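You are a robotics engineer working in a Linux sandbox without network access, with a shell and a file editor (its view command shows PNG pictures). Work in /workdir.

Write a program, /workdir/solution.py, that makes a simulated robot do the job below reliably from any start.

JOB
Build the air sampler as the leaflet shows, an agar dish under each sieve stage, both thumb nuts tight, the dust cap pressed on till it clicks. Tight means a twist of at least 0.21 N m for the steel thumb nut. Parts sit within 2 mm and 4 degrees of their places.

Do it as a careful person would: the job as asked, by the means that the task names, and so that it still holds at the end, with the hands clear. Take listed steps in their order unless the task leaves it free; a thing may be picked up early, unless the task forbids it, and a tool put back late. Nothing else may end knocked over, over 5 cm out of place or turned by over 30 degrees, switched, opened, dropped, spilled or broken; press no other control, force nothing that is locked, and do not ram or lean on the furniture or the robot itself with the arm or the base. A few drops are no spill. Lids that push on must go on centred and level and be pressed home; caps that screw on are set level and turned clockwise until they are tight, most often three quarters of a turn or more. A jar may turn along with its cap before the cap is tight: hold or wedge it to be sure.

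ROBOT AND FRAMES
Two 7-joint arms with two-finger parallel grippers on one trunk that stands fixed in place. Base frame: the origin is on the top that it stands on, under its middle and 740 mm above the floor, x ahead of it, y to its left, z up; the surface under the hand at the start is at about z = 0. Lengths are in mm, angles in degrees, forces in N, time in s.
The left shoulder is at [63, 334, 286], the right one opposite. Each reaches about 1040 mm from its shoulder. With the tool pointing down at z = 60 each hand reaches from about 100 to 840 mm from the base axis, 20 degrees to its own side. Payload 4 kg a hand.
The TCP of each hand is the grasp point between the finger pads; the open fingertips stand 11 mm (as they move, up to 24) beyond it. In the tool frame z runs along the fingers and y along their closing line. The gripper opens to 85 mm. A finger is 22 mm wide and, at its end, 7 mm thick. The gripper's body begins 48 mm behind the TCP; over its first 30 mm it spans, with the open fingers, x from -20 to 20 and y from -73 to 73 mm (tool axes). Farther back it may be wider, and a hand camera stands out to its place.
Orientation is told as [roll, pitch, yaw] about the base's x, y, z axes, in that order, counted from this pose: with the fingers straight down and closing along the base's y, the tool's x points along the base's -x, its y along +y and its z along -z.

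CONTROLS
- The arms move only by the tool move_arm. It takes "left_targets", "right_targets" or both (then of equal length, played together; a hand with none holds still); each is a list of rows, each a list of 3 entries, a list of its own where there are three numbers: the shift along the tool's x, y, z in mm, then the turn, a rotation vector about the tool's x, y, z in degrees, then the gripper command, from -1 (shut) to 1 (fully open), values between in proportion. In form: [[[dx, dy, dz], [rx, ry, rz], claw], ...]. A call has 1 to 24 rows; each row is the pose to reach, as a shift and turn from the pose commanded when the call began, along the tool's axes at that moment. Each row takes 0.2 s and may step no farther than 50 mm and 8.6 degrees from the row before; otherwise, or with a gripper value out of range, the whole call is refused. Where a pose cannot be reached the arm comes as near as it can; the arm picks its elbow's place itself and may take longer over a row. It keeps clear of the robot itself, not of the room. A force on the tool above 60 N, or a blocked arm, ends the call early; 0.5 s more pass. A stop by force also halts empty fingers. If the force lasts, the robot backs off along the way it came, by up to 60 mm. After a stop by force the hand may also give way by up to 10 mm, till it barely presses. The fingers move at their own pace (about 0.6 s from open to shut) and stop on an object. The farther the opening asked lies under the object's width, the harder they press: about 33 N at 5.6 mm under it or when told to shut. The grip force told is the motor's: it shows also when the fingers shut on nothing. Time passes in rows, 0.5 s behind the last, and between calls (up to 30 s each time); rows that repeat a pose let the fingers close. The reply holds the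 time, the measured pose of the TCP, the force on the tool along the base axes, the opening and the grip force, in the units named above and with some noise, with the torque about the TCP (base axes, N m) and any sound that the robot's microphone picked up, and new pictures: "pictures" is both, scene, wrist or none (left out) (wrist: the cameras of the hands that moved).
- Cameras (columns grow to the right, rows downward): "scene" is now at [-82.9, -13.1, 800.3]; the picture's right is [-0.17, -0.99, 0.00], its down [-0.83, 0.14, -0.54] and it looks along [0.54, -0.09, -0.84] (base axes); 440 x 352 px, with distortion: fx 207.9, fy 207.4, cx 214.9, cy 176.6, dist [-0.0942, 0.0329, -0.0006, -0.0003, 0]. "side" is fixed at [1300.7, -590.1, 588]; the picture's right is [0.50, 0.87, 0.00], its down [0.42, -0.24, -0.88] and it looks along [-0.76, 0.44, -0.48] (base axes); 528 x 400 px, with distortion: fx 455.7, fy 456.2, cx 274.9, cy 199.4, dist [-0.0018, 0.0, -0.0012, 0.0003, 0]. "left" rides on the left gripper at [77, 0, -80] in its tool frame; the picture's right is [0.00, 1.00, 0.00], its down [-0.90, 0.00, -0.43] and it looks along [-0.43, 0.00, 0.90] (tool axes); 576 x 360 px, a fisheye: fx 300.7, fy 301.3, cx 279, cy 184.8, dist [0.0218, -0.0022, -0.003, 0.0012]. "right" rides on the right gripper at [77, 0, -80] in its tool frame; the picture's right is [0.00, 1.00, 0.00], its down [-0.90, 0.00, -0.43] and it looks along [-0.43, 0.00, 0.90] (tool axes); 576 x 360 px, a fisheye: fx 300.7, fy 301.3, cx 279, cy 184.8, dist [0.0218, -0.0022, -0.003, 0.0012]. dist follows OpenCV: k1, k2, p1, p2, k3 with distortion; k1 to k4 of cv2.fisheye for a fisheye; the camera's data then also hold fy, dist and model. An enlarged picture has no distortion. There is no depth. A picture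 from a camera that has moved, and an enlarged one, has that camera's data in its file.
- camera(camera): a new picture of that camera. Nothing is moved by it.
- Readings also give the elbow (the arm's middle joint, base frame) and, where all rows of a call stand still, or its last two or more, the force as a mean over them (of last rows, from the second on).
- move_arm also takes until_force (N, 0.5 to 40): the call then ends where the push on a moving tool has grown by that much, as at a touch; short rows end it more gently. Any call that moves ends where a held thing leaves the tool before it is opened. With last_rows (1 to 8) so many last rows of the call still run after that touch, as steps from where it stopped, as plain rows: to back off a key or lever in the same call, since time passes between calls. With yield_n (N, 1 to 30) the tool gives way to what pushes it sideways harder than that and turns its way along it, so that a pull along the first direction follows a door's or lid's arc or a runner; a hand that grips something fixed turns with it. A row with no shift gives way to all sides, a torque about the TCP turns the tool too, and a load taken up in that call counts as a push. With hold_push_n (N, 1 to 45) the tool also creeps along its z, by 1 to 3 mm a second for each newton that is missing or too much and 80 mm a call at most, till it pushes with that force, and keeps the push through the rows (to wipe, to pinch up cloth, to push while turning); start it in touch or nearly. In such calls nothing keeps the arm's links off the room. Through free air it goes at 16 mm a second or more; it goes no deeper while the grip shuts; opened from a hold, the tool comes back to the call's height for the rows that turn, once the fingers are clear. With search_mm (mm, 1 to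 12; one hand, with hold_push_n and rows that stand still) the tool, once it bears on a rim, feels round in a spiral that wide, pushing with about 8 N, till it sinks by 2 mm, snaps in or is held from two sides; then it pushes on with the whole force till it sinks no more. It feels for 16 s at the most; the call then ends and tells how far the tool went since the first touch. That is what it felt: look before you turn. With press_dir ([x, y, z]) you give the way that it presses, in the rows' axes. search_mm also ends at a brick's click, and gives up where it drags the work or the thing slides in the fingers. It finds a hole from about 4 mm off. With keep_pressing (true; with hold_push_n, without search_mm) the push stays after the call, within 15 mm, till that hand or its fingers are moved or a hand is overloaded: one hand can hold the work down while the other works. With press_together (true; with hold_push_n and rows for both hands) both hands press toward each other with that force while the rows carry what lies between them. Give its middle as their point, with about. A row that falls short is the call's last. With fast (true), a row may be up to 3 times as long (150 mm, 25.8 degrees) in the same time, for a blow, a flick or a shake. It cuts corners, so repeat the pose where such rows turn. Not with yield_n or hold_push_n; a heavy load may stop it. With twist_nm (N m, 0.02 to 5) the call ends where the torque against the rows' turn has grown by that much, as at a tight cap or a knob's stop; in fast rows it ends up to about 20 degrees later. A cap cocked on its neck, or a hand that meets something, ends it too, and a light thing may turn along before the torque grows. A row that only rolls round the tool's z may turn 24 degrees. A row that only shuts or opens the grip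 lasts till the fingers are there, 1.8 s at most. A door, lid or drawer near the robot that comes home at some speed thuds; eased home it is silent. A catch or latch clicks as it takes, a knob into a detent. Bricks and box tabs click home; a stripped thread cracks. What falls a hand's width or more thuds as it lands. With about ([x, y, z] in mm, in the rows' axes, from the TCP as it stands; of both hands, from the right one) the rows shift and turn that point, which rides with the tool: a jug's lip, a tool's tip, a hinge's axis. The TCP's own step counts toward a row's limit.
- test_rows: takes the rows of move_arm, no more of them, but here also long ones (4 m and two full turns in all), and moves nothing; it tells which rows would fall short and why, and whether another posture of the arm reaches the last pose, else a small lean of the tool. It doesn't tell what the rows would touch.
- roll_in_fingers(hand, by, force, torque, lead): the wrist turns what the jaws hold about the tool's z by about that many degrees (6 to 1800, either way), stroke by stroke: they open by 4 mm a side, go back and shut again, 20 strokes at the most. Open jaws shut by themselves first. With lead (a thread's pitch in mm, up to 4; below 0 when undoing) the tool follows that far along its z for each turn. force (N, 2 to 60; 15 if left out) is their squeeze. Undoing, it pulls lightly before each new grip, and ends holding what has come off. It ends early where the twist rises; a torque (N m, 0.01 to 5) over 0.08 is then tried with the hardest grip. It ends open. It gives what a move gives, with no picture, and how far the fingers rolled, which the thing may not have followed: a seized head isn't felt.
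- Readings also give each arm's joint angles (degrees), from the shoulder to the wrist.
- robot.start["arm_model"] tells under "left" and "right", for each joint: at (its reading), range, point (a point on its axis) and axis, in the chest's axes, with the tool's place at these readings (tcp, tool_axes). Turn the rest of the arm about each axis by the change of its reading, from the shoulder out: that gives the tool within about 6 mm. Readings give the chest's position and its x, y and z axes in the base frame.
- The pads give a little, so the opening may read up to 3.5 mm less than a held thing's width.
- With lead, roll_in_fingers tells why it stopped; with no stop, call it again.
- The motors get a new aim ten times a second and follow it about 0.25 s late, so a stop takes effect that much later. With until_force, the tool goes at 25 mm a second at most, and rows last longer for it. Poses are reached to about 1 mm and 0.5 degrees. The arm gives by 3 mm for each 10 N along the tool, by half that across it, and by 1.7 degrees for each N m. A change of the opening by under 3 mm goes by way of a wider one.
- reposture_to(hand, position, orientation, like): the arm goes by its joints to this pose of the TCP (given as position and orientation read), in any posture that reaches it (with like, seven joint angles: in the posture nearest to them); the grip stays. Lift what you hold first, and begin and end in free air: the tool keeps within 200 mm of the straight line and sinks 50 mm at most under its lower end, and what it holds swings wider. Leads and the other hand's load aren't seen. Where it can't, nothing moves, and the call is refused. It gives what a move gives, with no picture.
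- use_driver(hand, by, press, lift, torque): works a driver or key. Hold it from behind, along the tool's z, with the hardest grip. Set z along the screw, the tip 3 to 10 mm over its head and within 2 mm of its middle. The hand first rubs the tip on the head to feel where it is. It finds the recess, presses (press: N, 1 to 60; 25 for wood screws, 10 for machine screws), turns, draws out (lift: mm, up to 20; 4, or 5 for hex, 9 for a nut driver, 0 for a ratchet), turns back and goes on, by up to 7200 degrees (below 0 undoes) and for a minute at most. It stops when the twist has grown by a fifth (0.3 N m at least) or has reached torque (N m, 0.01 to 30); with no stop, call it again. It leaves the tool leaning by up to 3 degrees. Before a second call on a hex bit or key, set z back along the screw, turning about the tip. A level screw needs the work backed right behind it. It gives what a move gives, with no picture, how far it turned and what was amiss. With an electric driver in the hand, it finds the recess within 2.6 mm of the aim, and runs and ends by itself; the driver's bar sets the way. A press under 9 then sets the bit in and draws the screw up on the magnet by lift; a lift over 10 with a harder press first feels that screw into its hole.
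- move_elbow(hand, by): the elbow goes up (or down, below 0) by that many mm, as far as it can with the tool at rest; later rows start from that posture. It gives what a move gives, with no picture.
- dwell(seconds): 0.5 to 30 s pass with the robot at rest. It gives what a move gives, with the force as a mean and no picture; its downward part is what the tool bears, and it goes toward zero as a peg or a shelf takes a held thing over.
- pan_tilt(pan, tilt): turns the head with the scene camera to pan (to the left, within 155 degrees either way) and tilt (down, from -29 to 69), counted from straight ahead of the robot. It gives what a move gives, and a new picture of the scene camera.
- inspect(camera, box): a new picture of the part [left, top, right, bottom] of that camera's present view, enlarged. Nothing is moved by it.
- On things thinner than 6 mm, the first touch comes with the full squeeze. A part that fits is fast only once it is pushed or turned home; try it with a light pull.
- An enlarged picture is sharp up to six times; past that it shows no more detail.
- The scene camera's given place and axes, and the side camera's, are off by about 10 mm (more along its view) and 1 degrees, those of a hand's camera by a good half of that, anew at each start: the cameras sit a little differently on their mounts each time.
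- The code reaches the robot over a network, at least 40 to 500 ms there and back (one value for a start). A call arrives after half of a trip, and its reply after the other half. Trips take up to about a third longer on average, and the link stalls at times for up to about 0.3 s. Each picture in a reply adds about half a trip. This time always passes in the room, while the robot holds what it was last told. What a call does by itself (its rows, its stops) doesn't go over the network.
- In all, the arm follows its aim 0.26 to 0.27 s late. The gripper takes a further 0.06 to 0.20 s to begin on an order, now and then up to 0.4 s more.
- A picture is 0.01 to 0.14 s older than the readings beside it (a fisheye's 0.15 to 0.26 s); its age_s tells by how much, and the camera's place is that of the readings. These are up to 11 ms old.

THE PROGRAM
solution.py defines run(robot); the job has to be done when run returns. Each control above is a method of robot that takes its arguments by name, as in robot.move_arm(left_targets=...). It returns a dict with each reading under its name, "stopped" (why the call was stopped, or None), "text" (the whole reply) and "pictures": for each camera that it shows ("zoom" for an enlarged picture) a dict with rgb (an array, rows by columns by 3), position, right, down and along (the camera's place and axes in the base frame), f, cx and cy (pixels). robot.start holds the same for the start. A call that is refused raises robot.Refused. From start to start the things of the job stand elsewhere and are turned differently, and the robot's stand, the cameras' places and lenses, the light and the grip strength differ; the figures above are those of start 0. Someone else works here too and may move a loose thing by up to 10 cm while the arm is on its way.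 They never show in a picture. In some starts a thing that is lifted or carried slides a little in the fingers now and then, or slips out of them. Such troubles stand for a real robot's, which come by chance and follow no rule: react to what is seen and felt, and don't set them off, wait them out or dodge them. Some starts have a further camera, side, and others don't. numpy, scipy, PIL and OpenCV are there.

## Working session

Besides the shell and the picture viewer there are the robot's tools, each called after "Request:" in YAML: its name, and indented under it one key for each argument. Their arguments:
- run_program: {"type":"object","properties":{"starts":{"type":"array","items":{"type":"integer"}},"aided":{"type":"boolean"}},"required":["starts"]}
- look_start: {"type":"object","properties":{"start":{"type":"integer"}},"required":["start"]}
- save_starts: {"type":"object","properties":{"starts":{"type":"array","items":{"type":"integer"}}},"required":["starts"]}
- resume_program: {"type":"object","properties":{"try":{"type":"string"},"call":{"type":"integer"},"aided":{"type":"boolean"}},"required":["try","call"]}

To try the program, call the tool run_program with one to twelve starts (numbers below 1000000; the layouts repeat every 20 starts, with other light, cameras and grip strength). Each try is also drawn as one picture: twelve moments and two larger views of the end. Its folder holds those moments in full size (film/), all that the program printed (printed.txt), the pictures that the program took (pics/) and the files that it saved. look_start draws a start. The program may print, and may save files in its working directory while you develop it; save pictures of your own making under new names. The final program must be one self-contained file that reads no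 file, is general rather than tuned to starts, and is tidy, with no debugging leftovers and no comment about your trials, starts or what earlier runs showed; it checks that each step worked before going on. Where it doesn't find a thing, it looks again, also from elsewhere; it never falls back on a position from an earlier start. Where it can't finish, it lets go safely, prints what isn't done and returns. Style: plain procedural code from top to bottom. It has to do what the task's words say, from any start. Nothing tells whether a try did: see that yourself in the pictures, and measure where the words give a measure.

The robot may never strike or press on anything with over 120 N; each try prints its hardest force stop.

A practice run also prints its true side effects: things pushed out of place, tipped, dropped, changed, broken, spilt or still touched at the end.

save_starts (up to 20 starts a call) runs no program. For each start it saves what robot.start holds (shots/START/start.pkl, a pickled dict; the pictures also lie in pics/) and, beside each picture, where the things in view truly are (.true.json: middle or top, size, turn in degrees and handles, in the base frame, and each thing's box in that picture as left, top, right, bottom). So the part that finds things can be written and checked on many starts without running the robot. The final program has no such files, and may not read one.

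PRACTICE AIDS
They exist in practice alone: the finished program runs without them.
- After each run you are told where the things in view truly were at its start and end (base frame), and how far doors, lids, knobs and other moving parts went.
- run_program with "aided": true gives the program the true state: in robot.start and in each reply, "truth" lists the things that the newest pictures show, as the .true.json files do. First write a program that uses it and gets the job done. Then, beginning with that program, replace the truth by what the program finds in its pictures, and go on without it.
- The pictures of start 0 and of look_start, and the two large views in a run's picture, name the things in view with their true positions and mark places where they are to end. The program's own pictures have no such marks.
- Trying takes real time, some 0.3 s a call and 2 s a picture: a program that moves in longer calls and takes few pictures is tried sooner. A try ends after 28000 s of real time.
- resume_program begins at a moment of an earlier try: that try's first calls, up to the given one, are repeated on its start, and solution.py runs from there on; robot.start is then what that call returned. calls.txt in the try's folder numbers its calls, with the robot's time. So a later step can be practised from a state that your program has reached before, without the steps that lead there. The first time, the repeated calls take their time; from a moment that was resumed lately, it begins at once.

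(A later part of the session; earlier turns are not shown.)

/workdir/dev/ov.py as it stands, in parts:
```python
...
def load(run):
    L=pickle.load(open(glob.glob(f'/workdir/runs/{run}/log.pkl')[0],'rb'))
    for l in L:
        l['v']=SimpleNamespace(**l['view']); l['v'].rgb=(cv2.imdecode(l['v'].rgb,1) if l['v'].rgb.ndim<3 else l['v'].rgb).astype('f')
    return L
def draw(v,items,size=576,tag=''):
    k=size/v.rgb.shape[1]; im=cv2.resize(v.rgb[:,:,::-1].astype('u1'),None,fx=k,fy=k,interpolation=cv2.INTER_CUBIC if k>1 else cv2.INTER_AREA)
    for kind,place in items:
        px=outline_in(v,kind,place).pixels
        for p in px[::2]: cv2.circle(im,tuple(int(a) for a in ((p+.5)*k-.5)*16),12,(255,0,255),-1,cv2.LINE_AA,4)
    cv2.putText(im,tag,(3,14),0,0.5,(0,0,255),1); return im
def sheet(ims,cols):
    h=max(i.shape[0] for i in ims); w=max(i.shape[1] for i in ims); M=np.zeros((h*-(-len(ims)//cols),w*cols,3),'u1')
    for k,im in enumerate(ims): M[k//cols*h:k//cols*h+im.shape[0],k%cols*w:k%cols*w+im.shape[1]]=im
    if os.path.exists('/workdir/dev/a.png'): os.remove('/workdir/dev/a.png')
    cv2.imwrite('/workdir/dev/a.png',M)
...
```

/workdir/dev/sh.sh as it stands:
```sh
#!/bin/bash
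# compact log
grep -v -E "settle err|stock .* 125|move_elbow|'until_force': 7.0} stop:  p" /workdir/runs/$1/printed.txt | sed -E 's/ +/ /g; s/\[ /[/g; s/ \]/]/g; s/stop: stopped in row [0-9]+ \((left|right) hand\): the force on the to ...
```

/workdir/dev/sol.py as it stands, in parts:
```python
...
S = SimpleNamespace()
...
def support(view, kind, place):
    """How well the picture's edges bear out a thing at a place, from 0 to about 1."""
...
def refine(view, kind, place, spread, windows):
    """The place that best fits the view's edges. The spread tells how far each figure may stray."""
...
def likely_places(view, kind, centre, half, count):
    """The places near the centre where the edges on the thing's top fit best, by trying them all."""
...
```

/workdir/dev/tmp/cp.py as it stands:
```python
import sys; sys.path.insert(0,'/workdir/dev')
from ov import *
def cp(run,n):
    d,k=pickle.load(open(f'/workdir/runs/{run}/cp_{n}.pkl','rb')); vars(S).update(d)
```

Request:
run_program:
  starts: [22,23,25,27,28,29,30,32,33,34]
  aided: true

```text
start 22: the program ran to its end; ended at 587 s after 215 calls; force stops 0; side effects: as nut0 is still touched; picture: runs/017_start22/film.png
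truly, at the start (base frame, mm): agar dish middle [577.0, -356.0, 7.0], turned -169.0 degrees; blue sieve stage middle [297.0, -212.0, 13.0], turned -157.0 degrees; agar dish middle [991.0, -329.0, 7.0], turned 67.0 degrees; green sieve stage middle [450.0, -315.0, 13.0], turned 81.0 degrees; agar dish middle [524.0, -276.0, 7.0], turned 162.0 degrees; yellow sieve stage middle [176.0, -348.0, 13.0], turned 31.0 degrees; agar dish middle [663.0, -90.0, 7.0], turned -171.0 degrees; orange sieve stage middle [175.0, -112.0, 13.0], turned -167.0 degrees; agar dish middle [845.0, -359.0, 7.0], turned 159.0 degrees; red sieve stage middle [521.0, -108.0, 13.0], turned -118.0 degrees; inlet cone middle [695.0, -193.0, 28.0], turned -114.0 degrees; black yoke middle [866.0, 5.0, 5.0], turned -177.0 degrees; steel thumb nut middle [790.0, -255.0, 8.0], turned -59.0 degrees; steel thumb nut middle [648.0, -354.0, 8.0], turned 134.0 degrees; white dust cap middle [699.0, -358.0, 8.0], turned 24.0 degrees; sampler leaflet middle [521.0, 155.0, 133.0], turned -14.0 degrees
truly, at the end (base frame, mm): agar dish middle [577.0, -356.0, 7.0], turned -169.0 degrees; blue sieve stage middle [297.0, -212.0, 13.0], turned -157.0 degrees; agar dish middle [991.0, -329.0, 7.0], turned 67.0 degrees; green sieve stage middle [450.0, -315.0, 13.0], turned 81.0 degrees; agar dish middle [524.0, -276.0, 7.0], turned 162.0 degrees; yellow sieve stage middle [176.0, -348.0, 13.0], turned 31.0 degrees; agar dish middle [663.0, -90.0, 7.0], turned -171.0 degrees; orange sieve stage middle [175.0, -112.0, 13.0], turned -167.0 degrees; agar dish middle [845.0, -359.0, 7.0], turned 159.0 degrees; red sieve stage middle [521.0, -108.0, 13.0], turned -118.0 degrees; inlet cone middle [550.0, -185.0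, 58.0], turned -103.0 degrees; black yoke middle [551.0, -185.0, 171.0], turned -180.0 degrees; steel thumb nut middle [403.0, -68.0, 24.0], turned -38.0 degrees; steel thumb nut middle [615.0, -185.0, 190.0], turned 29.0 degrees; white dust cap middle [550.0, -185.0, 82.0], turned 66.0 degrees; sampler leaflet middle [521.0, 155.0, 133.0], turned -14.0 degrees
  ]
the right hand fell short of its goal
#213 t581 CHECKPOINT RECOVER
   #214 TRUTH NEW steel thumb nut [403.0, -68.0, 24.0] tilt 8
the right hand fell short of its goal
Traceback (most recent call last):
  File "solution.py", line 1754, in run
    for name in('yoke','nut'): persist(fetch_and_fit,name)
                               ~~~~~~~^^^^^^^^^^^^^^^^^^^^
  File "solution.py", line 1522, in persist
    raise Setback("giving up")
<run_path>.Setback: giving up
#214 t587 END
cpu 116 rss 362

start 23: the program ran to its end; ended at 592 s after 169 calls; force stops 0; side effects: none; picture: runs/017_start23/film.png
truly, at the start (base frame, mm): agar dish middle [824.0, -187.0, 7.0], turned 24.0 degrees; blue sieve stage middle [200.0, -340.0, 13.0], turned 53.0 degrees; agar dish middle [677.0, -181.0, 7.0], turned 120.0 degrees; green sieve stage middle [162.0, -215.0, 13.0], turned 43.0 degrees; agar dish middle [744.0, -277.0, 7.0], turned -95.0 degrees; yellow sieve stage middle [307.0, -148.0, 13.0], turned -115.0 degrees; agar dish middle [493.0, -372.0, 7.0], turned 116.0 degrees; orange sieve stage middle [581.0, -336.0, 13.0], turned 141.0 degrees; agar dish middle [899.0, -217.0, 7.0], turned -63.0 degrees; red sieve stage middle [260.0, -19.0, 13.0], turned -57.0 degrees; inlet cone middle [418.0, -29.0, 28.0], turned -98.0 degrees; black yoke middle [885.0, -324.0, 5.0], turned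 -177.0 degrees; steel thumb nut middle [690.0, -323.0, 8.0], turned -36.0 degrees; steel thumb nut middle [438.0, -117.0, 8.0], turned 171.0 degrees; white dust cap middle [660.0, -56.0, 8.0], turned 77.0 degrees; sampler leaflet middle [471.0, 168.0, 133.0], turned 11.0 degrees
truly, at the end (base frame, mm): agar dish middle [824.0, -187.0, 7.0], turned 24.0 degrees; blue sieve stage middle [200.0, -340.0, 13.0], turned 53.0 degrees; agar dish middle [677.0, -181.0, 7.0], turned 120.0 degrees; green sieve stage middle [162.0, -215.0, 13.0], turned 43.0 degrees; agar dish middle [744.0, -277.0, 7.0], turned -95.0 degrees; yellow sieve stage middle [307.0, -148.0, 13.0], turned -115.0 degrees; agar dish middle [493.0, -372.0, 7.0], turned 116.0 degrees; orange sieve stage middle [581.0, -336.0, 13.0], turned 141.0 degrees; agar dish middle [899.0, -217.0, 7.0], turned -63.0 degrees; red sieve stage middle [260.0, -19.0, 13.0], turned -57.0 degrees; inlet cone middle [449.0, -185.0, 58.0], turned -97.0 degrees; black yoke middle [450.0, -186.0, 171.0], turned -180.0 degrees; steel thumb nut middle [690.0, -323.0, 8.0], turned -36.0 degrees; steel thumb nut middle [515.0, -185.0, 183.0], turned -8.0 degrees; white dust cap middle [449.0, -185.0, 82.0], turned 97.0 degrees; sampler leaflet middle [471.0, 168.0, 133.0], turned 11.0 degrees
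', 'by': 1800, 'torque': 0.32, 'lead': 1.25} stop: the twist at the wrist rose to the torque asked for p [513.8, -185.3, 202.3] F [0.4, -0.3, 0.3] T [-0.03, -0.01, -0.04] w 42.3 {'fingers rolled': 1.0, 'strokes': 2}
   #168 t590.5 move_arm {'until_force': 3.0} stop: stopped in row 15 (right hand): the force on the tool changed by as much as p [515.0, -186.5, 214.6] F [0.2, 0.0, 0.6] T [-0.01, 0.0, 0.0] w 0.0 
#169 t592 top nut [ 514.82 -186.71  175.36] clicked True
#169 t592 END
cpu 95 rss 361

start 25: the program ran to its end; ended at 349 s after 121 calls; force stops 0; side effects: none; picture: runs/017_start25/film.png
truly, at the start (base frame, mm): agar dish middle [533.0, -283.0, 7.0], turned 10.0 degrees; blue sieve stage middle [90.0, -93.0, 13.0], turned -136.0 degrees; agar dish middle [280.0, -260.0, 7.0], turned -165.0 degrees; green sieve stage middle [203.0, -158.0, 13.0], turned -150.0 degrees; agar dish middle [404.0, -99.0, 7.0], turned 119.0 degrees; yellow sieve stage middle [-83.0, -121.0, 13.0], turned -2.0 degrees; agar dish middle [435.0, -258.0, 7.0], turned -103.0 degrees; orange sieve stage middle [150.0, -259.0, 13.0], turned 120.0 degrees; agar dish middle [607.0, -261.0, 7.0], turned 112.0 degrees; red sieve stage middle [195.0, -50.0, 13.0], turned -40.0 degrees; inlet cone middle [483.0, -24.0, 28.0], turned 156.0 degrees; black yoke middle [335.0, -20.0, 5.0], turned 13.0 degrees; steel thumb nut middle [400.0, -359.0, 8.0], turned -160.0 degrees; steel thumb nut middle [470.0, -168.0, 8.0], turned 158.0 degrees; white dust cap middle [682.0, -309.0, 8.0], turned -6.0 degrees; sampler leaflet middle [319.0, 138.0, 133.0], turned 3.0 degrees
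truly, at the end (base frame, mm): agar dish middle [533.0, -283.0, 7.0], turned 10.0 degrees; blue sieve stage middle [433.0, -105.0, 13.0], turned -26.0 degrees; agar dish middle [378.0, -91.0, 7.0], turned -169.0 degrees; green sieve stage middle [203.0, -158.0, 13.0], turned -150.0 degrees; agar dish middle [448.0, -55.0, 7.0], turned 111.0 degrees; yellow sieve stage middle [-83.0, -121.0, 13.0], turned -2.0 degrees; agar dish middle [335.0, -186.0, 42.0], turned 169.0 degrees; orange sieve stage middle [150.0, -259.0, 13.0], turned 120.0 degrees; agar dish middle [607.0, -261.0, 7.0], turned 112.0 degrees; red sieve stage middle [195.0, -50.0, 13.0], turned -40.0 degrees; inlet cone middle [484.0, -24.0, 28.0], turned 156.0 degrees; black yoke middle [335.0, -20.0, 5.0], turned 13.0 degrees; steel thumb nut middle [400.0, -359.0, 8.0], turned -160.0 degrees; steel thumb nut middle [470.0, -168.0, 8.0], turned 158.0 degrees; white dust cap middle [682.0, -309.0, 8.0], turned -6.0 degrees; sampler leaflet middle [319.0, 138.0, 133.0], turned 3.0 degrees
0.4] T [-0.01, 0.02, 0.04] w 57.7 
#117 t338 LANDED dish at [ 335. -186.   42.] rel [-16.  -1.  42.] tilt 180 z [35.0, 48.0] guess off [-16.  -1.]
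#117 t338 CHECKPOINT odd
Traceback (most recent call last):
  File "solution.py", line 1721, in recover
    junk(part)
    ~~~~^^^^^^
  File "solution.py", line 1724, in junk
    if np.linalg.norm(part.place[:2]-S.base[:2])<30: raise Stop()
                                                     ^^^^^^^^^^^^
<run_path>.Stop
#121 t349 END
cpu 93 rss 361

start 27: the program ran to its end; ended at 1624 s after 623 calls; force stops 0; side effects: as orange was dropped, not set down; as inlet was dropped, not set down; as red was dropped, not set down; picture: runs/017_start27/film.png
truly, at the start (base frame, mm): agar dish middle [384.0, -64.0, 7.0], turned 138.0 degrees; blue sieve stage middle [247.0, -342.0, 13.0], turned -104.0 degrees; agar dish middle [316.0, -39.0, 7.0], turned -110.0 degrees; green sieve stage middle [355.0, -294.0, 13.0], turned -34.0 degrees; agar dish middle [267.0, 249.0, 7.0], turned 67.0 degrees; yellow sieve stage middle [258.0, -114.0, 13.0], turned 105.0 degrees; agar dish middle [260.0, 142.0, 7.0], turned 151.0 degrees; orange sieve stage middle [84.0, -136.0, 13.0], turned -3.0 degrees; agar dish middle [144.0, 518.0, 7.0], turned -166.0 degrees; red sieve stage middle [158.0, -232.0, 13.0], turned -5.0 degrees; inlet cone middle [365.0, 414.0, 28.0], turned -163.0 degrees; black yoke middle [59.0, 151.0, 5.0], turned -142.0 degrees; steel thumb nut middle [280.0, 438.0, 8.0], turned 153.0 degrees; steel thumb nut middle [172.0, 266.0, 8.0], turned 128.0 degrees; white dust cap middle [367.0, 149.0, 8.0], turned -128.0 degrees
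truly, at the end (base frame, mm): agar dish middle [184.0, 51.0, 100.0], turned -157.0 degrees; blue sieve stage middle [185.0, 50.0, 43.0], turned -35.0 degrees; agar dish middle [184.0, 51.0, 58.0], turned -79.0 degrees; green sieve stage middle [185.0, 51.0, 64.0], turned 1.0 degrees; agar dish middle [184.0, 51.0, 79.0], turned 43.0 degrees; yellow sieve stage middle [184.0, 51.0, 85.0], turned 136.0 degrees; agar dish middle [101.0, -39.0, 18.0], turned 137.0 degrees; orange sieve stage middle [184.0, 51.0, 106.0], turned 1.0 degrees; agar dish middle [184.0, 51.0, 121.0], turned -74.0 degrees; red sieve stage middle [185.0, 51.0, 127.0], turned -31.0 degrees; inlet cone middle [269.0, 55.0, 18.0], turned 75.0 degrees; black yoke middle [59.0, 151.0, 5.0], turned -142.0 degrees; steel thumb nut middle [280.0, 438.0, 8.0], turned 153.0 degrees; steel thumb nut middle [172.0, 266.0, 8.0], turned 128.0 degrees; white dust cap middle [367.0, 149.0, 8.0], turned -128.0 degrees; sampler leaflet middle [-177.0, -18.0, 133.0], turned 92.0 degrees
01] w 28.8 {'heard': 'thud'}
the cone has slipped out of the fingers
   #616 t1608.9 dwell {'seconds': 1.0} stop:  p [186.0, 50.8, 217.9] F [-0.1, -0.7, 0.3] T [0.0, 0.0, 0.01] w 28.8 
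#618 t1611 LANDED cone at [269.  55.  18.] rel [  6. -84.  18.] tilt 114 z [-24.0, 61.0] guess off [84.  5.]
#618 t1611 CHECKPOINT odd
   #622 t1623.6 move_elbow {'hand': 'right', 'by': 23.728569027056096} stop:  p [257.7, 74.3, 188.9] F [0.2, 0.0, 0.3] T [0.0, -0.02, 0.01] w 85.3 
#623 t1624 END
cpu 370 rss 395

start 28: the program ran to its end; ended at 155 s after 49 calls; force stops 0; side effects: none; picture: runs/017_start28/film.png
truly, at the start (base frame, mm): agar dish middle [625.0, -85.0, 7.0], turned -72.0 degrees; blue sieve stage middle [231.0, -371.0, 13.0], turned -178.0 degrees; agar dish middle [422.0, -378.0, 7.0], turned 177.0 degrees; green sieve stage middle [299.0, -170.0, 13.0], turned 180.0 degrees; agar dish middle [598.0, -230.0, 7.0], turned -149.0 degrees; yellow sieve stage middle [229.0, -256.0, 13.0], turned 147.0 degrees; agar dish middle [437.0, -288.0, 7.0], turned -169.0 degrees; orange sieve stage middle [352.0, -365.0, 13.0], turned -172.0 degrees; agar dish middle [788.0, -341.0, 7.0], turned -23.0 degrees; red sieve stage middle [203.0, -106.0, 13.0], turned 53.0 degrees; inlet cone middle [571.0, -315.0, 28.0], turned 12.0 degrees; black yoke middle [434.0, -39.0, 5.0], turned -147.0 degrees; steel thumb nut middle [776.0, -277.0, 8.0], turned 74.0 degrees; steel thumb nut middle [889.0, -110.0, 8.0], turned -27.0 degrees; white dust cap middle [687.0, -4.0, 8.0], turned 85.0 degrees; sampler leaflet middle [444.0, 200.0, 133.0], turned -8.0 degrees
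truly, at the end (base frame, mm): agar dish middle [625.0, -85.0, 7.0], turned -72.0 degrees; blue sieve stage middle [231.0, -371.0, 13.0], turned -178.0 degrees; agar dish middle [422.0, -378.0, 7.0], turned 177.0 degrees; green sieve stage middle [299.0, -170.0, 13.0], turned 180.0 degrees; agar dish middle [598.0, -230.0, 7.0], turned -149.0 degrees; yellow sieve stage middle [229.0, -256.0, 13.0], turned 147.0 degrees; agar dish middle [437.0, -288.0, 7.0], turned -169.0 degrees; orange sieve stage middle [352.0, -365.0, 13.0], turned -172.0 degrees; agar dish middle [788.0, -341.0, 7.0], turned -23.0 degrees; red sieve stage middle [203.0, -106.0, 13.0], turned 53.0 degrees; inlet cone middle [571.0, -315.0, 28.0], turned 12.0 degrees; black yoke middle [434.0, -39.0, 5.0], turned -147.0 degrees; steel thumb nut middle [776.0, -277.0, 8.0], turned 74.0 degrees; steel thumb nut middle [889.0, -110.0, 8.0], turned -27.0 degrees; white dust cap middle [687.0, -4.0, 8.0], turned 85.0 degrees; sampler leaflet middle [444.0, 200.0, 133.0], turned -8.0 degrees
 not see the base from enough sides
#23 t73 CHECKPOINT RECOVER
the right camera does not see the base from enough sides
#36 t113 CHECKPOINT RECOVER
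the right camera does not see the base from enough sides
Traceback (most recent call last):
  File "solution.py", line 1557, in prepare
    persist(step, S.builder, attempts=3)
    ~~~~~~~^^^^^^^^^^^^^^^^^^^^^^^^^^^^^
  File "solution.py", line 1522, in persist
    raise Setback("giving up")
<run_path>.Setback: giving up
#49 t155 END
cpu 46 rss 266

start 29: the program ran to its end; ended at 1881 s after 603 calls; force stops 0; side effects: as inlet is still touched; as inlet was dropped, not set down; as blue was dropped, not set down; as green was dropped, not set down; as yellow was dropped, not set down; picture: runs/017_start29/film.png
truly, at the start (base frame, mm): agar dish middle [665.0, -161.0, 7.0], turned 98.0 degrees; blue sieve stage middle [88.0, -197.0, 13.0], turned -100.0 degrees; agar dish middle [915.0, -323.0, 7.0], turned -160.0 degrees; green sieve stage middle [386.0, -186.0, 13.0], turned 43.0 degrees; agar dish middle [620.0, -290.0, 7.0], turned -54.0 degrees; yellow sieve stage middle [238.0, -131.0, 13.0], turned 101.0 degrees; agar dish middle [506.0, -330.0, 7.0], turned 171.0 degrees; orange sieve stage middle [642.0, -87.0, 13.0], turned -161.0 degrees; agar dish middle [504.0, -44.0, 7.0], turned 129.0 degrees; red sieve stage middle [224.0, -246.0, 13.0], turned -162.0 degrees; inlet cone middle [416.0, -300.0, 28.0], turned 147.0 degrees; black yoke middle [910.0, -197.0, 5.0], turned -173.0 degrees; steel thumb nut middle [501.0, -254.0, 8.0], turned -82.0 degrees; steel thumb nut middle [771.0, -355.0, 8.0], turned 79.0 degrees; white dust cap middle [735.0, -43.0, 8.0], turned 178.0 degrees; sampler leaflet middle [634.0, 154.0, 133.0], turned 0.0 degrees
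truly, at the end (base frame, mm): agar dish middle [414.0, -75.0, 7.0], turned 160.0 degrees; blue sieve stage middle [550.0, -185.0, 43.0], turned -153.0 degrees; agar dish middle [549.0, -185.0, 100.0], turned -31.0 degrees; green sieve stage middle [550.0, -185.0, 64.0], turned -95.0 degrees; agar dish middle [551.0, -185.0, 37.0], turned 44.0 degrees; yellow sieve stage middle [550.0, -185.0, 85.0], turned 107.0 degrees; agar dish middle [389.0, 114.0, 7.0], turned -78.0 degrees; orange sieve stage middle [617.0, 7.0, 13.0], turned -159.0 degrees; agar dish middle [551.0, -185.0, 58.0], turned -139.0 degrees; red sieve stage middle [474.0, -31.0, 13.0], turned 76.0 degrees; inlet cone middle [550.0, -185.0, 145.0], turned -156.0 degrees; black yoke middle [910.0, -197.0, 5.0], turned -173.0 degrees; steel thumb nut middle [501.0, -254.0, 8.0], turned -82.0 degrees; steel thumb nut middle [771.0, -355.0, 8.0], turned 79.0 degrees; white dust cap middle [735.0, -43.0, 8.0], turned 178.0 degrees; sampler leaflet middle [634.0, 154.0, 133.0], turned 0.0 degrees
 (right hand): the force on the tool changed by as much as p [550.9, -185.1, 154.3] F [-0.7, -0.3, 0.7] T [0.0, -0.02, 0.0] w 15.6 
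   #600 t1876.2 move_arm {'hold_push_n': np.float64(9.0), 'search_mm': 4.0} stop:  p [550.6, -185.5, 153.7] F [1.3, 1.2, 5.7] T [0.04, -0.08, 0.0] w 15.6 {'the right tool went since the first touch': [-0.6, -0.5, -0.5]}
#602 t1879 lowered False off [-0.97  0.07  4.24] seat [ 549.56 -185.6    93.  ]
the cone does not go into its place
#603 t1881 END
cpu 390 rss 395

start 30: the program ran to its end; ended at 1186 s after 489 calls; force stops 0; side effects: none; picture: runs/017_start30/film.png
truly, at the start (base frame, mm): agar dish middle [850.0, -303.0, 7.0], turned 121.0 degrees; blue sieve stage middle [244.0, -364.0, 13.0], turned -166.0 degrees; agar dish middle [470.0, -81.0, 7.0], turned 160.0 degrees; green sieve stage middle [435.0, 20.0, 13.0], turned 122.0 degrees; agar dish middle [594.0, -276.0, 7.0], turned -8.0 degrees; yellow sieve stage middle [125.0, -210.0, 13.0], turned 92.0 degrees; agar dish middle [841.0, -85.0, 7.0], turned -34.0 degrees; orange sieve stage middle [287.0, -259.0, 13.0], turned -104.0 degrees; agar dish middle [705.0, -288.0, 7.0], turned 113.0 degrees; red sieve stage middle [466.0, -335.0, 13.0], turned 83.0 degrees; inlet cone middle [335.0, -365.0, 28.0], turned 97.0 degrees; black yoke middle [700.0, -55.0, 5.0], turned -61.0 degrees; steel thumb nut middle [679.0, -371.0, 8.0], turned -41.0 degrees; steel thumb nut middle [537.0, 42.0, 8.0], turned 30.0 degrees; white dust cap middle [572.0, -144.0, 8.0], turned -124.0 degrees; sampler leaflet middle [465.0, 201.0, 133.0], turned 3.0 degrees
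truly, at the end (base frame, mm): agar dish middle [201.0, 24.0, 7.0], turned -63.0 degrees; blue sieve stage middle [450.0, -186.0, 43.0], turned -17.0 degrees; agar dish middle [451.0, -183.0, 71.0], turned -62.0 degrees; green sieve stage middle [520.0, -108.0, 13.0], turned 54.0 degrees; agar dish middle [375.0, -24.0, 7.0], turned 39.0 degrees; yellow sieve stage middle [465.0, -84.0, 13.0], turned -120.0 degrees; agar dish middle [378.0, -228.0, 15.0], turned -132.0 degrees; orange sieve stage middle [287.0, -259.0, 13.0], turned -104.0 degrees; agar dish middle [449.0, -186.0, 58.0], turned 146.0 degrees; red sieve stage middle [466.0, -335.0, 13.0], turned 83.0 degrees; inlet cone middle [335.0, -365.0, 28.0], turned 97.0 degrees; black yoke middle [700.0, -55.0, 5.0], turned -61.0 degrees; steel thumb nut middle [679.0, -371.0, 8.0], turned -41.0 degrees; steel thumb nut middle [537.0, 42.0, 8.0], turned 30.0 degrees; white dust cap middle [572.0, -144.0, 8.0], turned -124.0 degrees; sampler leaflet middle [465.0, 201.0, 133.0], turned 3.0 degrees
2, -0.3] T [0.02, 0.0, 0.0] w 85.2 
#484 t1174 LANDED dish at [ 451. -183.   71.] rel [ 1.  3. 71.] tilt 180 z [64.0, 77.0] guess off [-3.  2.]
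#484 t1174 CHECKPOINT odd
Traceback (most recent call last):
  File "solution.py", line 1721, in recover
    junk(part)
    ~~~~^^^^^^
  File "solution.py", line 1724, in junk
    if np.linalg.norm(part.place[:2]-S.base[:2])<30: raise Stop()
                                                     ^^^^^^^^^^^^
<run_path>.Stop
#489 t1186 END
cpu 220 rss 360

start 32: the program ran to its end; ended at 1523 s after 601 calls; force stops 0; side effects: as red was dropped, not set down; as inlet was dropped, not set down; as yellow was dropped, not set down; as nut1 was dropped, not set down; as orange was dropped, not set down; picture: runs/017_start32/film.png
truly, at the start (base frame, mm): agar dish middle [443.0, -289.0, 7.0], turned -131.0 degrees; blue sieve stage middle [268.0, -250.0, 13.0], turned -36.0 degrees; agar dish middle [516.0, -295.0, 7.0], turned 101.0 degrees; green sieve stage middle [363.0, -261.0, 13.0], turned -83.0 degrees; agar dish middle [903.0, -284.0, 7.0], turned -87.0 degrees; yellow sieve stage middle [189.0, -336.0, 13.0], turned -98.0 degrees; agar dish middle [680.0, -126.0, 7.0], turned -77.0 degrees; orange sieve stage middle [162.0, -159.0, 13.0], turned 14.0 degrees; agar dish middle [775.0, -196.0, 7.0], turned -162.0 degrees; red sieve stage middle [417.0, -411.0, 13.0], turned -52.0 degrees; inlet cone middle [641.0, -320.0, 28.0], turned -152.0 degrees; black yoke middle [808.0, -31.0, 5.0], turned 21.0 degrees; steel thumb nut middle [555.0, -109.0, 8.0], turned 57.0 degrees; steel thumb nut middle [589.0, -47.0, 8.0], turned 2.0 degrees; white dust cap middle [999.0, -297.0, 8.0], turned -87.0 degrees; sampler leaflet middle [527.0, 195.0, 133.0], turned 18.0 degrees
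truly, at the end (base frame, mm): agar dish middle [504.0, -340.0, 7.0], turned -135.0 degrees; blue sieve stage middle [460.0, -137.0, 18.0], turned -83.0 degrees; agar dish middle [510.0, -4.0, 7.0], turned -77.0 degrees; green sieve stage middle [1175.0, -10.0, 12.0], turned 3.0 degrees; agar dish middle [597.0, -286.0, 16.0], turned -128.0 degrees; yellow sieve stage middle [580.0, -240.0, 20.0], turned 102.0 degrees; agar dish middle [640.0, -378.0, 7.0], turned 123.0 degrees; orange sieve stage middle [599.0, -291.0, 13.0], turned -152.0 degrees; agar dish middle [580.0, -233.0, 15.0], turned 105.0 degrees; red sieve stage middle [508.0, -287.0, 13.0], turned -133.0 degrees; inlet cone middle [653.0, -324.0, 18.0], turned -138.0 degrees; black yoke middle [551.0, -185.0, 171.0], turned 0.0 degrees; steel thumb nut middle [400.0, -75.0, 8.0], turned 126.0 degrees; steel thumb nut middle [457.0, -75.0, 8.0], turned 124.0 degrees; white dust cap middle [999.0, -297.0, 8.0], turned -87.0 degrees; sampler leaflet middle [527.0, 195.0, 133.0], turned 18.0 degrees
 tilt 180
   #593 t1504.6 move_arm {} stop: EMULATED: the held thing left the tool p [615.2, -186.4, 230.1] F [-0.8, 0.3, -0.5] T [0.02, -0.03, 0.0] w 40.1 {'heard': 'thud'}
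the nut has slipped out of the fingers
   #594 t1506.3 dwell {'seconds': 1.0} stop:  p [615.0, -186.3, 229.9] F [1.6, -0.4, 0.3] T [0.02, 0.03, 0.02] w 40.1 
#596 t1509 LANDED nut at [457. -75.   8.] rel [-93. 111.   8.] tilt 180 z [0.0, 15.0] guess off [-157.   92.]
#596 t1509 CHECKPOINT odd
#601 t1522 END
cpu 300 rss 361

start 33: the program ran to its end; ended at 1567 s after 561 calls; force stops 0; side effects: as orange was dropped, not set down; as red was dropped, not set down; as yellow was dropped, not set down; picture: runs/017_start33/film.png
truly, at the start (base frame, mm): agar dish middle [133.0, -5.0, 7.0], turned -137.0 degrees; blue sieve stage middle [319.0, -345.0, 13.0], turned -151.0 degrees; agar dish middle [305.0, -180.0, 7.0], turned -125.0 degrees; green sieve stage middle [101.0, -209.0, 13.0], turned -143.0 degrees; agar dish middle [183.0, 260.0, 7.0], turned 158.0 degrees; yellow sieve stage middle [143.0, -567.0, 13.0], turned -42.0 degrees; agar dish middle [168.0, 343.0, 7.0], turned 118.0 degrees; orange sieve stage middle [164.0, -353.0, 13.0], turned 145.0 degrees; agar dish middle [173.0, 68.0, 7.0], turned 153.0 degrees; red sieve stage middle [243.0, -467.0, 13.0], turned 147.0 degrees; inlet cone middle [390.0, -148.0, 28.0], turned -104.0 degrees; black yoke middle [40.0, 162.0, 5.0], turned 69.0 degrees; steel thumb nut middle [339.0, -76.0, 8.0], turned -154.0 degrees; steel thumb nut middle [274.0, -73.0, 8.0], turned -43.0 degrees; white dust cap middle [320.0, 80.0, 8.0], turned -62.0 degrees
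truly, at the end (base frame, mm): agar dish middle [155.0, -190.0, 25.0], turned -27.0 degrees; blue sieve stage middle [305.0, -224.0, 13.0], turned -100.0 degrees; agar dish middle [49.0, -124.0, 7.0], turned -165.0 degrees; green sieve stage middle [101.0, -209.0, 13.0], turned -143.0 degrees; agar dish middle [185.0, -150.0, 58.0], turned -90.0 degrees; yellow sieve stage middle [185.0, -150.0, 43.0], turned 91.0 degrees; agar dish middle [44.0, -125.0, 20.0], turned 169.0 degrees; orange sieve stage middle [305.0, -53.0, 17.0], turned 164.0 degrees; agar dish middle [203.0, 63.0, 7.0], turned 134.0 degrees; red sieve stage middle [185.0, -150.0, 64.0], turned 139.0 degrees; inlet cone middle [390.0, -148.0, 28.0], turned -104.0 degrees; black yoke middle [40.0, 162.0, 5.0], turned 69.0 degrees; steel thumb nut middle [339.0, -76.0, 8.0], turned -154.0 degrees; steel thumb nut middle [272.0, -75.0, 8.0], turned -44.0 degrees; white dust cap middle [320.0, 80.0, 8.0], turned -62.0 degrees; sampler leaflet middle [-209.0, -189.0, 133.0], turned 103.0 degrees
558 settle err [ 0.44 -0.21 -0.2   0.15  0.  ]
   #558 t1562.9 move_arm {'until_force': np.float64(9.0)} stop: stopped in row 22 (left hand): the force on the tool changed by as much as  p [184.2, -148.8, 75.3] F [-0.3, 0.0, 0.5] T [-0.04, -0.02, 0.0] w 53.3 
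#558 t1563 lowered True off [0.06 0.66 0.1 ] seat [ 184.88 -149.95   51.  ]
#561 t1566 locate red True [ 184.76 -149.41   51.     -9.9 ] sup 0.63 true- [  0.24  -0.59 -21.     0.  ]
#561 t1566 CHECKPOINT red
#561 t1566 END
cpu 378 rss 418

start 34: the program ran to its end; ended at 172 s after 57 calls; force stops 0; side effects: none; picture: runs/017_start34/film.png
truly, at the start (base frame, mm): agar dish middle [733.0, -283.0, 7.0], turned 95.0 degrees; blue sieve stage middle [359.0, -262.0, 13.0], turned -168.0 degrees; agar dish middle [893.0, -158.0, 7.0], turned -89.0 degrees; green sieve stage middle [286.0, -351.0, 13.0], turned 21.0 degrees; agar dish middle [824.0, -82.0, 7.0], turned -1.0 degrees; yellow sieve stage middle [169.0, -260.0, 13.0], turned -90.0 degrees; agar dish middle [579.0, -281.0, 7.0], turned 128.0 degrees; orange sieve stage middle [480.0, -353.0, 13.0], turned 111.0 degrees; agar dish middle [542.0, -104.0, 7.0], turned 36.0 degrees; red sieve stage middle [208.0, -119.0, 13.0], turned -164.0 degrees; inlet cone middle [756.0, -169.0, 28.0], turned 29.0 degrees; black yoke middle [764.0, 36.0, 5.0], turned -69.0 degrees; steel thumb nut middle [899.0, -273.0, 8.0], turned 134.0 degrees; steel thumb nut middle [632.0, -351.0, 8.0], turned 149.0 degrees; white dust cap middle [656.0, -263.0, 8.0], turned 70.0 degrees; sampler leaflet middle [420.0, 85.0, 133.0], turned -6.0 degrees
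truly, at the end (base frame, mm): agar dish middle [733.0, -283.0, 7.0], turned 95.0 degrees; blue sieve stage middle [359.0, -262.0, 13.0], turned -168.0 degrees; agar dish middle [893.0, -158.0, 7.0], turned -89.0 degrees; green sieve stage middle [286.0, -351.0, 13.0], turned 21.0 degrees; agar dish middle [824.0, -82.0, 7.0], turned -1.0 degrees; yellow sieve stage middle [169.0, -260.0, 13.0], turned -90.0 degrees; agar dish middle [579.0, -281.0, 7.0], turned 128.0 degrees; orange sieve stage middle [480.0, -353.0, 13.0], turned 111.0 degrees; agar dish middle [557.0, -188.0, 48.0], turned -96.0 degrees; red sieve stage middle [208.0, -119.0, 13.0], turned -164.0 degrees; inlet cone middle [756.0, -169.0, 28.0], turned 29.0 degrees; black yoke middle [764.0, 36.0, 5.0], turned -69.0 degrees; steel thumb nut middle [899.0, -273.0, 8.0], turned 134.0 degrees; steel thumb nut middle [632.0, -351.0, 8.0], turned 149.0 degrees; white dust cap middle [656.0, -263.0, 8.0], turned 70.0 degrees; sampler leaflet middle [420.0, 85.0, 133.0], turned -6.0 degrees
1, 0.5, 0.1] T [-0.01, 0.02, -0.01] w 57.6 
#52 t158 LANDED dish at [ 557. -188.   48.] rel [ 8. -3. 48.] tilt 90 z [25.0, 70.0] guess off [ 8. -3.]
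#52 t158 CHECKPOINT odd
Traceback (most recent call last):
  File "solution.py", line 1721, in recover
    junk(part)
    ~~~~^^^^^^
  File "solution.py", line 1724, in junk
    if np.linalg.norm(part.place[:2]-S.base[:2])<30: raise Stop()
                                                     ^^^^^^^^^^^^
<run_path>.Stop
#57 t171 END
cpu 48 rss 361
```

```bash
cd /workdir; for d in runs/017_*; do echo $d; grep -E "DROP|LANDED" $d/printed.txt | sed -E 's/ +/ /g; s/\[ /[/g; s/\. / /g; s/\.\]/]/g' | awk '/DROP/{match($0,/row.*/); d=substr($0,RSTART); sub(/seat \[[-0-9]+ [-0-9]+/,"s",d); sub(/row /,"",d); sub(/ of /,"/",d); sub(/at \[[-0-9]+ [-0-9]+/,"z",d); gsub(/\]/,"",d); next} {match($0,/rel \[[^]]*\] tilt [0-9]+/); printf "%s %s %s; ", $4,d,substr($0,RSTART+4,RLENGTH-4)}'; echo; done; dev/sh.sh 017_start23 200 | grep -E "GRIP|roll|pressed|top |thread" | cut -c1-260 | sed -E "s/\{'hand.*1.25\}//"
```

```text
runs/017_start22
nut  [66 -0 190] tilt 0; 
runs/017_start23

runs/017_start25
dish 8/18 z 240 s 30 [27 94 7] tilt 180; blue 17/18 z 80 s 30 [82 80 13] tilt 180; dish 25/28 z 98 s 30 [-16 -1 42] tilt 180; 
runs/017_start27
dish 4/17 z 222 s 30 [76 -81 7] tilt 0; dish 12/20 z 240 s 30 [-88 84 18] tilt 90; blue 15/16 z 80 s 30 [-0 -0 43] tilt 0; blue 14/16 z 79 s 30 [55 -118 13] tilt 0; green 7/19 z 150 s 51 [-222 -169 13] tilt 0; green 6/16 z 150 s 51 [-120 -109 13] tilt 0; dish 6/17 z 240 s 72 [193 -79 7] tilt 0; yellow 8/12 z 121 s 72 [-1 -108 13] tilt 0; dish 8/16 z 200 s 93 [-23 -78 7] tilt 0; orange 14/14 z 142 s 93 [2 -0 106] tilt 0; orange 6/14 z 200 s 93 [-124 -138 13] tilt 0; dish 10/13 z 180 s 114 [1 -0 121] tilt 0; red 10/13 z 182 s 114 [2 8 129] tilt 12; red 6/13 z 200 s 114 [-78 -104 13] tilt 0; cone 3/13 z 221 s 135 [-40 -128 28] tilt 0; cone 8/13 z 240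 s 135 [6 -84 18] tilt 114; 
runs/017_start28

runs/017_start29
blue 4/19 z 200 s 30 [-147 111 13] tilt 0; blue 15/19 z 140 s 30 [8 2 45] tilt 10; dish 12/26 z 150 s 51 [26 115 7] tilt 0; dish 4/15 z 200 s 51 [26 116 7] tilt 0; green 6/17 z 240 s 51 [-145 3 13] tilt 0; dish 14/19 z 150 s 72 [-2 -20 84] tilt 0; dish 14/19 z 150 s 72 [-100 117 18] tilt 90; yellow 16/20 z 180 s 72 [0 1 85] tilt 0; dish 5/16 z 200 s 93 [8 -124 7] tilt 0; dish 9/13 z 140 s 93 [25 -95 7] tilt 0; dish 10/11 z 141 s 93 [0 1 113] tilt 0; dish 4/11 z 139 s 93 [-97 115 18] tilt 90; red 8/13 z 143 s 93 [-75 155 13] tilt 180; cone 7/17 z 200 s 93 [-189 -92 28] tilt 0; cone 13/17 z 228 s 93 [-1 2 126] tilt 0; cone 13/17 z 228 s 93 [-238 179 28] tilt 0; 
runs/017_start30
dish 9/14 z 150 s 30 [92 141 7] tilt 180; blue 7/15 z 150 s 30 [-32 80 13] tilt 0; dish 16/18 z 98 s 51 [-0 1 58] tilt 0; dish 8/21 z 150 s 51 [68 -113 7] tilt 0; dish 12/12 z 97 s 51 [-1 1 58] tilt 0; dish 14/16 z 98 s 51 [-72 -42 15] tilt 180; green 13/15 z 100 s 51 [-0 1 64] tilt 0; green 13/16 z 113 s 51 [70 78 13] tilt 180; dish 7/16 z 150 s 51 [19 -67 10] tilt 14; yellow 10/13 z 112 s 51 [2 -2 66] tilt 6; yellow 8/13 z 150 s 51 [15 102 13] tilt 180; dish 16/16 z 97 s 51 [-0 1 71] tilt 0; dish 5/10 z 97 s 51 [-36 88 7] tilt 0; dish 14/16 z 98 s 51 [1 3 71] tilt 180; 
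runs/017_start32
dish 13/14 z 78 s 30 [1 3 40] tilt 11; dish 12/17 z 179 s 30 [89 -192 7] tilt 180; blue 16/20 z 140 s 30 [-69 37 21] tilt 180; dish 7/18 z 200 s 30 [-40 -145 7] tilt 180; green 15/18 z 100 s 30 [625 174 12] tilt 116; dish 6/22 z 150 s 30 [-267 171 7] tilt 0; dish 8/17 z 150 s 30 [-107 107 7] tilt 0; yellow 7/20 z 200 s 30 [-213 200 13] tilt 0; yellow 15/26 z 150 s 30 [-11 118 13] tilt 0; dish 14/20 z 200 s 51 [-1 -0 58] tilt 0; orange 13/20 z 200 s 51 [2 149 13] tilt 0; orange 13/20 z 150 s 51 [14 94 21] tilt 18; dish 8/15 z 200 s 72 [-40 -145 7] tilt 180; red 10/19 z 150 s 72 [-43 -101 13] tilt 180; cone 7/16 z 280 s 72 [57 -91 28] tilt 0; yoke 25/28 z 241 s 166 [35 65 20] tilt 13; nut 14/16 z 223 s 176 [65 1 191] tilt 0; nut 14/21 z 240 s 176 [-93 111 8] tilt 180; 
runs/017_start33
dish 7/15 z 200 s 30 [-28 -79 7] tilt 0; dish 17/18 z 77 s 30 [-0 1 37] tilt 0; dish 23/25 z 77 s 30 [-40 29 26] tilt 90; blue 12/14 z 78 s 30 [-74 -120 13] tilt 180; dish 7/18 z 240 s 30 [213 -18 7] tilt 180; dish 10/14 z 132 s 30 [-0 0 37] tilt 0; dish 16/21 z 150 s 30 [-40 29 26] tilt 90; yellow 9/21 z 240 s 30 [163 -72 13] tilt 0; yellow 8/17 z 240 s 30 [68 -44 21] tilt 0; orange 14/21 z 280 s 51 [-0 0 64] tilt 0; orange 14/21 z 280 s 51 [97 -120 17] tilt 167; red 16/21 z 187 s 51 [-0 0 64] tilt 0; red 14/21 z 240 s 51 [-7 -4 66] tilt 11; red 14/21 z 240 s 51 [298 -71 13] tilt 0; 
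runs/017_start34
dish 15/18 z 95 s 30 [8 -3 48] tilt 90; 
#51 t156 GRIP 13.1 13.1 22.7 15.6
#69 t196 GRIP 15.9 16.3 22.3 24.1
#74 t210 pressed True True off [-0.29 -0.17 0.1]
#88 t240 GRIP 13.5 13.2 22.4 34.1
#102 t268 GRIP 13.8 13.5 22.6 34.3
#120 t312 GRIP 13.5 13.6 22.2 27.5
#136 t345 GRIP 13.2 13.9 22.1 27.2
#147 t369 thread True off [0.49 -2.28 7.6]
 #153 t444.4 roll_in_fingers  stop: p [514.6, -184.8, 206.4] F [0.0, 0.3, 0.4] T [0.0, -0.02, -0.01] w 42.2 {'fingers rolled': 930.0, 'stroke
 #154 t504.1 roll_in_fingers  stop: p [514.9, -185.1, 204.3] F [-0.2, 0.4, -0.2] T [-0.02, 0.01, -0.05] w 42.2 {'fingers rolled': 720.0, 'str
 #155 t552.3 roll_in_fingers  stop: the twist at the wrist rose to the torque asked for p [514.5, -184.1, 203.6] F [0.8, 0.3, 0.7] T [0.05, -
#160 t565 top nut [514.82 -186.71 175.46] clicked True
 #164 t582.0 roll_in_fingers  stop: the twist at the wrist rose to the torque asked for p [513.8, -185.3, 202.3] F [0.4, -0.3, 0.3] T [-0.03,
#169 t592 top nut [514.82 -186.71 175.36] clicked True
```

```bash
cd /workdir; dev/sh.sh 017_start22 190 | grep -v -E "CHECK|GRIP" | awk '/APPROACH nut/{f++} f>0' | head -34; dev/sh.sh 017_start28 150 | head -6
```

```text
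#119 t353 APPROACH nut right [648. -353. 27. 0. 0.] open 44 skew 0 merit 40.9
#122 t360 locate nut True [647.51 -353.8 0. 0.] sup 0.74 true- [0.49 -0.2 0.5 0.]
#128 t372 picked [0.41 0. 27.] w 27.3 f 22.2
#131 t379 load [1.26 -0.42 27.] up [0. 0.1] sup 0.59 true- [0.86 -0.4 0.5 0.]
 #136 t395.1 {'uf': 4.0} STOP [615.3, -185.8, 210.6] F [-1.3, -0.6, 0.0] T [-0.02, 0.02, 0.0] w 27.3 
 #137 t399.1 {'hold_push_n': 4.0, 'twist_nm': 0.15} stop: p [614.3, -185.3, 210.2] F [-4.4, -2.0, 2.2] T [0.01, 0.13, 0.02] w 27.3 
 #138 t402.8 {'hold_push_n': 4.0, 'twist_nm': 0.15} stop: p [615.1, -184.7, 209.6] F [-2.8, 0.0, 1.7] T [-0.03, 0.02, -0.02] w 27.0 
 #139 t405.7 {'uf': 4.0} stop: p [615.1, -184.7, 209.6] F [-1.9, 1.5, -1.0] T [-0.02, -0.03, 0.03] w 27.0 
#139 t406 thread False off [1.05 -1.31 7.09]
 #140 t407.8 {} stop: stopped in row 4 (right hand): the held thing left the tool; the commanded p [618.3, -188.2, 229.2] F [0.5, -0.1, 0.5] T [-0.02, 0.02, -0.01] w 0.0 
the nut has slipped out of the fingers
 #141 t409.6 dwell {'seconds': 1.0} stop: p [617.6, -187.7, 228.1] F [-1.4, -0.9, 1.0] T [0.0, 0.03, -0.02] w 0.0 
#143 t413 LANDED nut at [615. -185. 190.] rel [66. -0. 190.] tilt 0 z [183.0, 198.0] guess off [-1. 1.]
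row 1 steps farther than a row can; nothing moved
#150 t431 APPROACH nut right [789. -254. 28. 10. 8.] open 44 skew 0 merit 40.7
#153 t438 locate nut True [788.78 -254.43 0. 0.] sup 0.65 true- [1.22 -0.57 0.5 0.]
#159 t450 picked [-4.9 0. 27.38] w 27.6 f 21.9
 #162 t461.2 {'uf': 3.0} STOP [401.9, -73.9, 27.5] F [0.1, -0.3, -0.3] T [0.02, 0.0, 0.02] w 27.4 
#165 t468 APPROACH nut right [401. -74. 27. 40. 0.] open 44 skew 0 merit 40.8
#168 t474 locate nut True [399.84 -73.83 0. 0.] sup 0.66 true- [1.16 -0.17 0.5 0.]
#174 t486 picked [0.58 0. 27.9] w 27.0 f 22.7
#176 t490 load [1.4 -0.58 27.9] up [-0.1 0.1] sup 0.59 true- [0.89 0.11 -0. 0.]
the right hand fell short of its goal
the right hand fell short of its goal
 #180 t504.2 {'uf': 3.0} STOP [399.5, -74.6, 26.8] F [0.0, 0.1, 0.4] T [0.0, 0.02, -0.01] w 26.8 
#183 t510 APPROACH nut right [400. -73. 27. 40. 0.] open 44 skew 0 merit 40.8
#186 t517 locate nut True [399.53 -73.83 0. 0.] sup 0.68 true- [0.47 -0.17 0.5 0.]
#192 t529 picked [-0.65 0. 27.5] w 27.5 f 22.6
#194 t534 load [-0.59 -0.58 27.5] up [0.1 0.] sup 0.57 true- [0.3 0.44 -0.1 0.]
the right hand fell short of its goal
the right hand fell short of its goal
 #198 t548.3 {'uf': 3.0} STOP [400.7, -74.4, 24.5] F [0.6, 1.0, 1.1] T [0.01, 0.03, 0.04] w 26.7 
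#201 t555 APPROACH nut right [400. -74. 27. 40. 0.] open 44 skew 0 merit 40.8
#204 t561 locate nut True [399.29 -74.4 0. 0.] sup 0.66 true- [0.71 -0.6 0.5 0.]
#3 t5 shut force 23.9
#7 t23 leaflet [450. 120. 352.5]
#11 t34 base [445.86 -192.41 0. 0.23]
the right camera does not see the base from enough sides
#23 t73 CHECKPOINT RECOVER
the right camera does not see the base from enough sides
```

```bash
cd /workdir/dev/tmp; cat > q3.py <<'E'
from cp import *
L=load('017_start28'); cp('017_start28',23)
ims=[]
for l in L[:8]:
    v=l['v']; c=l['target'] if l['why']=='find_base' else S.base; half=300 if l['why']=='find_base' else 35
    P=[refine(v,"base",p,(3,3,8,1,1,1),(5.,2.5,1.5,1.)) for p in likely_places(v,'base',c,half,3)]
    print(l['why'],l['target'][:2].round(),[(p[:4].round().tolist(),round(float(support(v,'base',p)),2)) for p in P])
    ims.append(draw(v,[('base',P[0])] if P else [],340))
sheet(ims,4)
E
python3 q3.py
```

```text
find_base [360. -90.] [([443.0, -189.0, -5.0, 0.0], 0.55), ([459.0, 135.0, -2.0, 171.0], 0.54), ([340.0, 152.0, 0.0, 172.0], 0.45)]
find_base [680. -90.] [([446.0, -192.0, -13.0, 0.0], 0.69), ([548.0, 124.0, 5.0, 172.0], 0.48), ([598.0, 163.0, 0.0, 82.0], 0.46)]
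calibrate [ 446. -192.] [([447.0, -181.0, -2.0, 0.0], 0.58), ([422.0, -182.0, -1.0, 0.0], 0.38)]
calibrate [ 446. -192.] [([446.0, -185.0, -6.0, 0.0], 0.55), ([441.0, -185.0, -5.0, 0.0], 0.58), ([419.0, -185.0, -6.0, 0.0], 0.38)]
calibrate [ 446. -192.] [([443.0, -188.0, -15.0, 0.0], 0.77), ([443.0, -188.0, -15.0, 0.0], 0.76), ([467.0, -189.0, -13.0, 0.0], 0.44)]
calibrate [ 446. -192.] [([449.0, -195.0, -8.0, -1.0], 0.57), ([425.0, -193.0, -5.0, 0.0], 0.32), ([475.0, -194.0, -9.0, 1.0], 0.28)]
calibrate [ 446. -192.] [([454.0, -192.0, -5.0, 0.0], 0.56), ([449.0, -192.0, -6.0, 0.0], 0.54), ([476.0, -190.0, 0.0, 0.0], 0.26)]
calibrate [ 446. -192.] [([459.0, -187.0, -5.0, 0.0], 0.53), ([434.0, -190.0, -12.0, 0.0], 0.35), ([482.0, -190.0, -11.0, 0.0], 0.36)]
```

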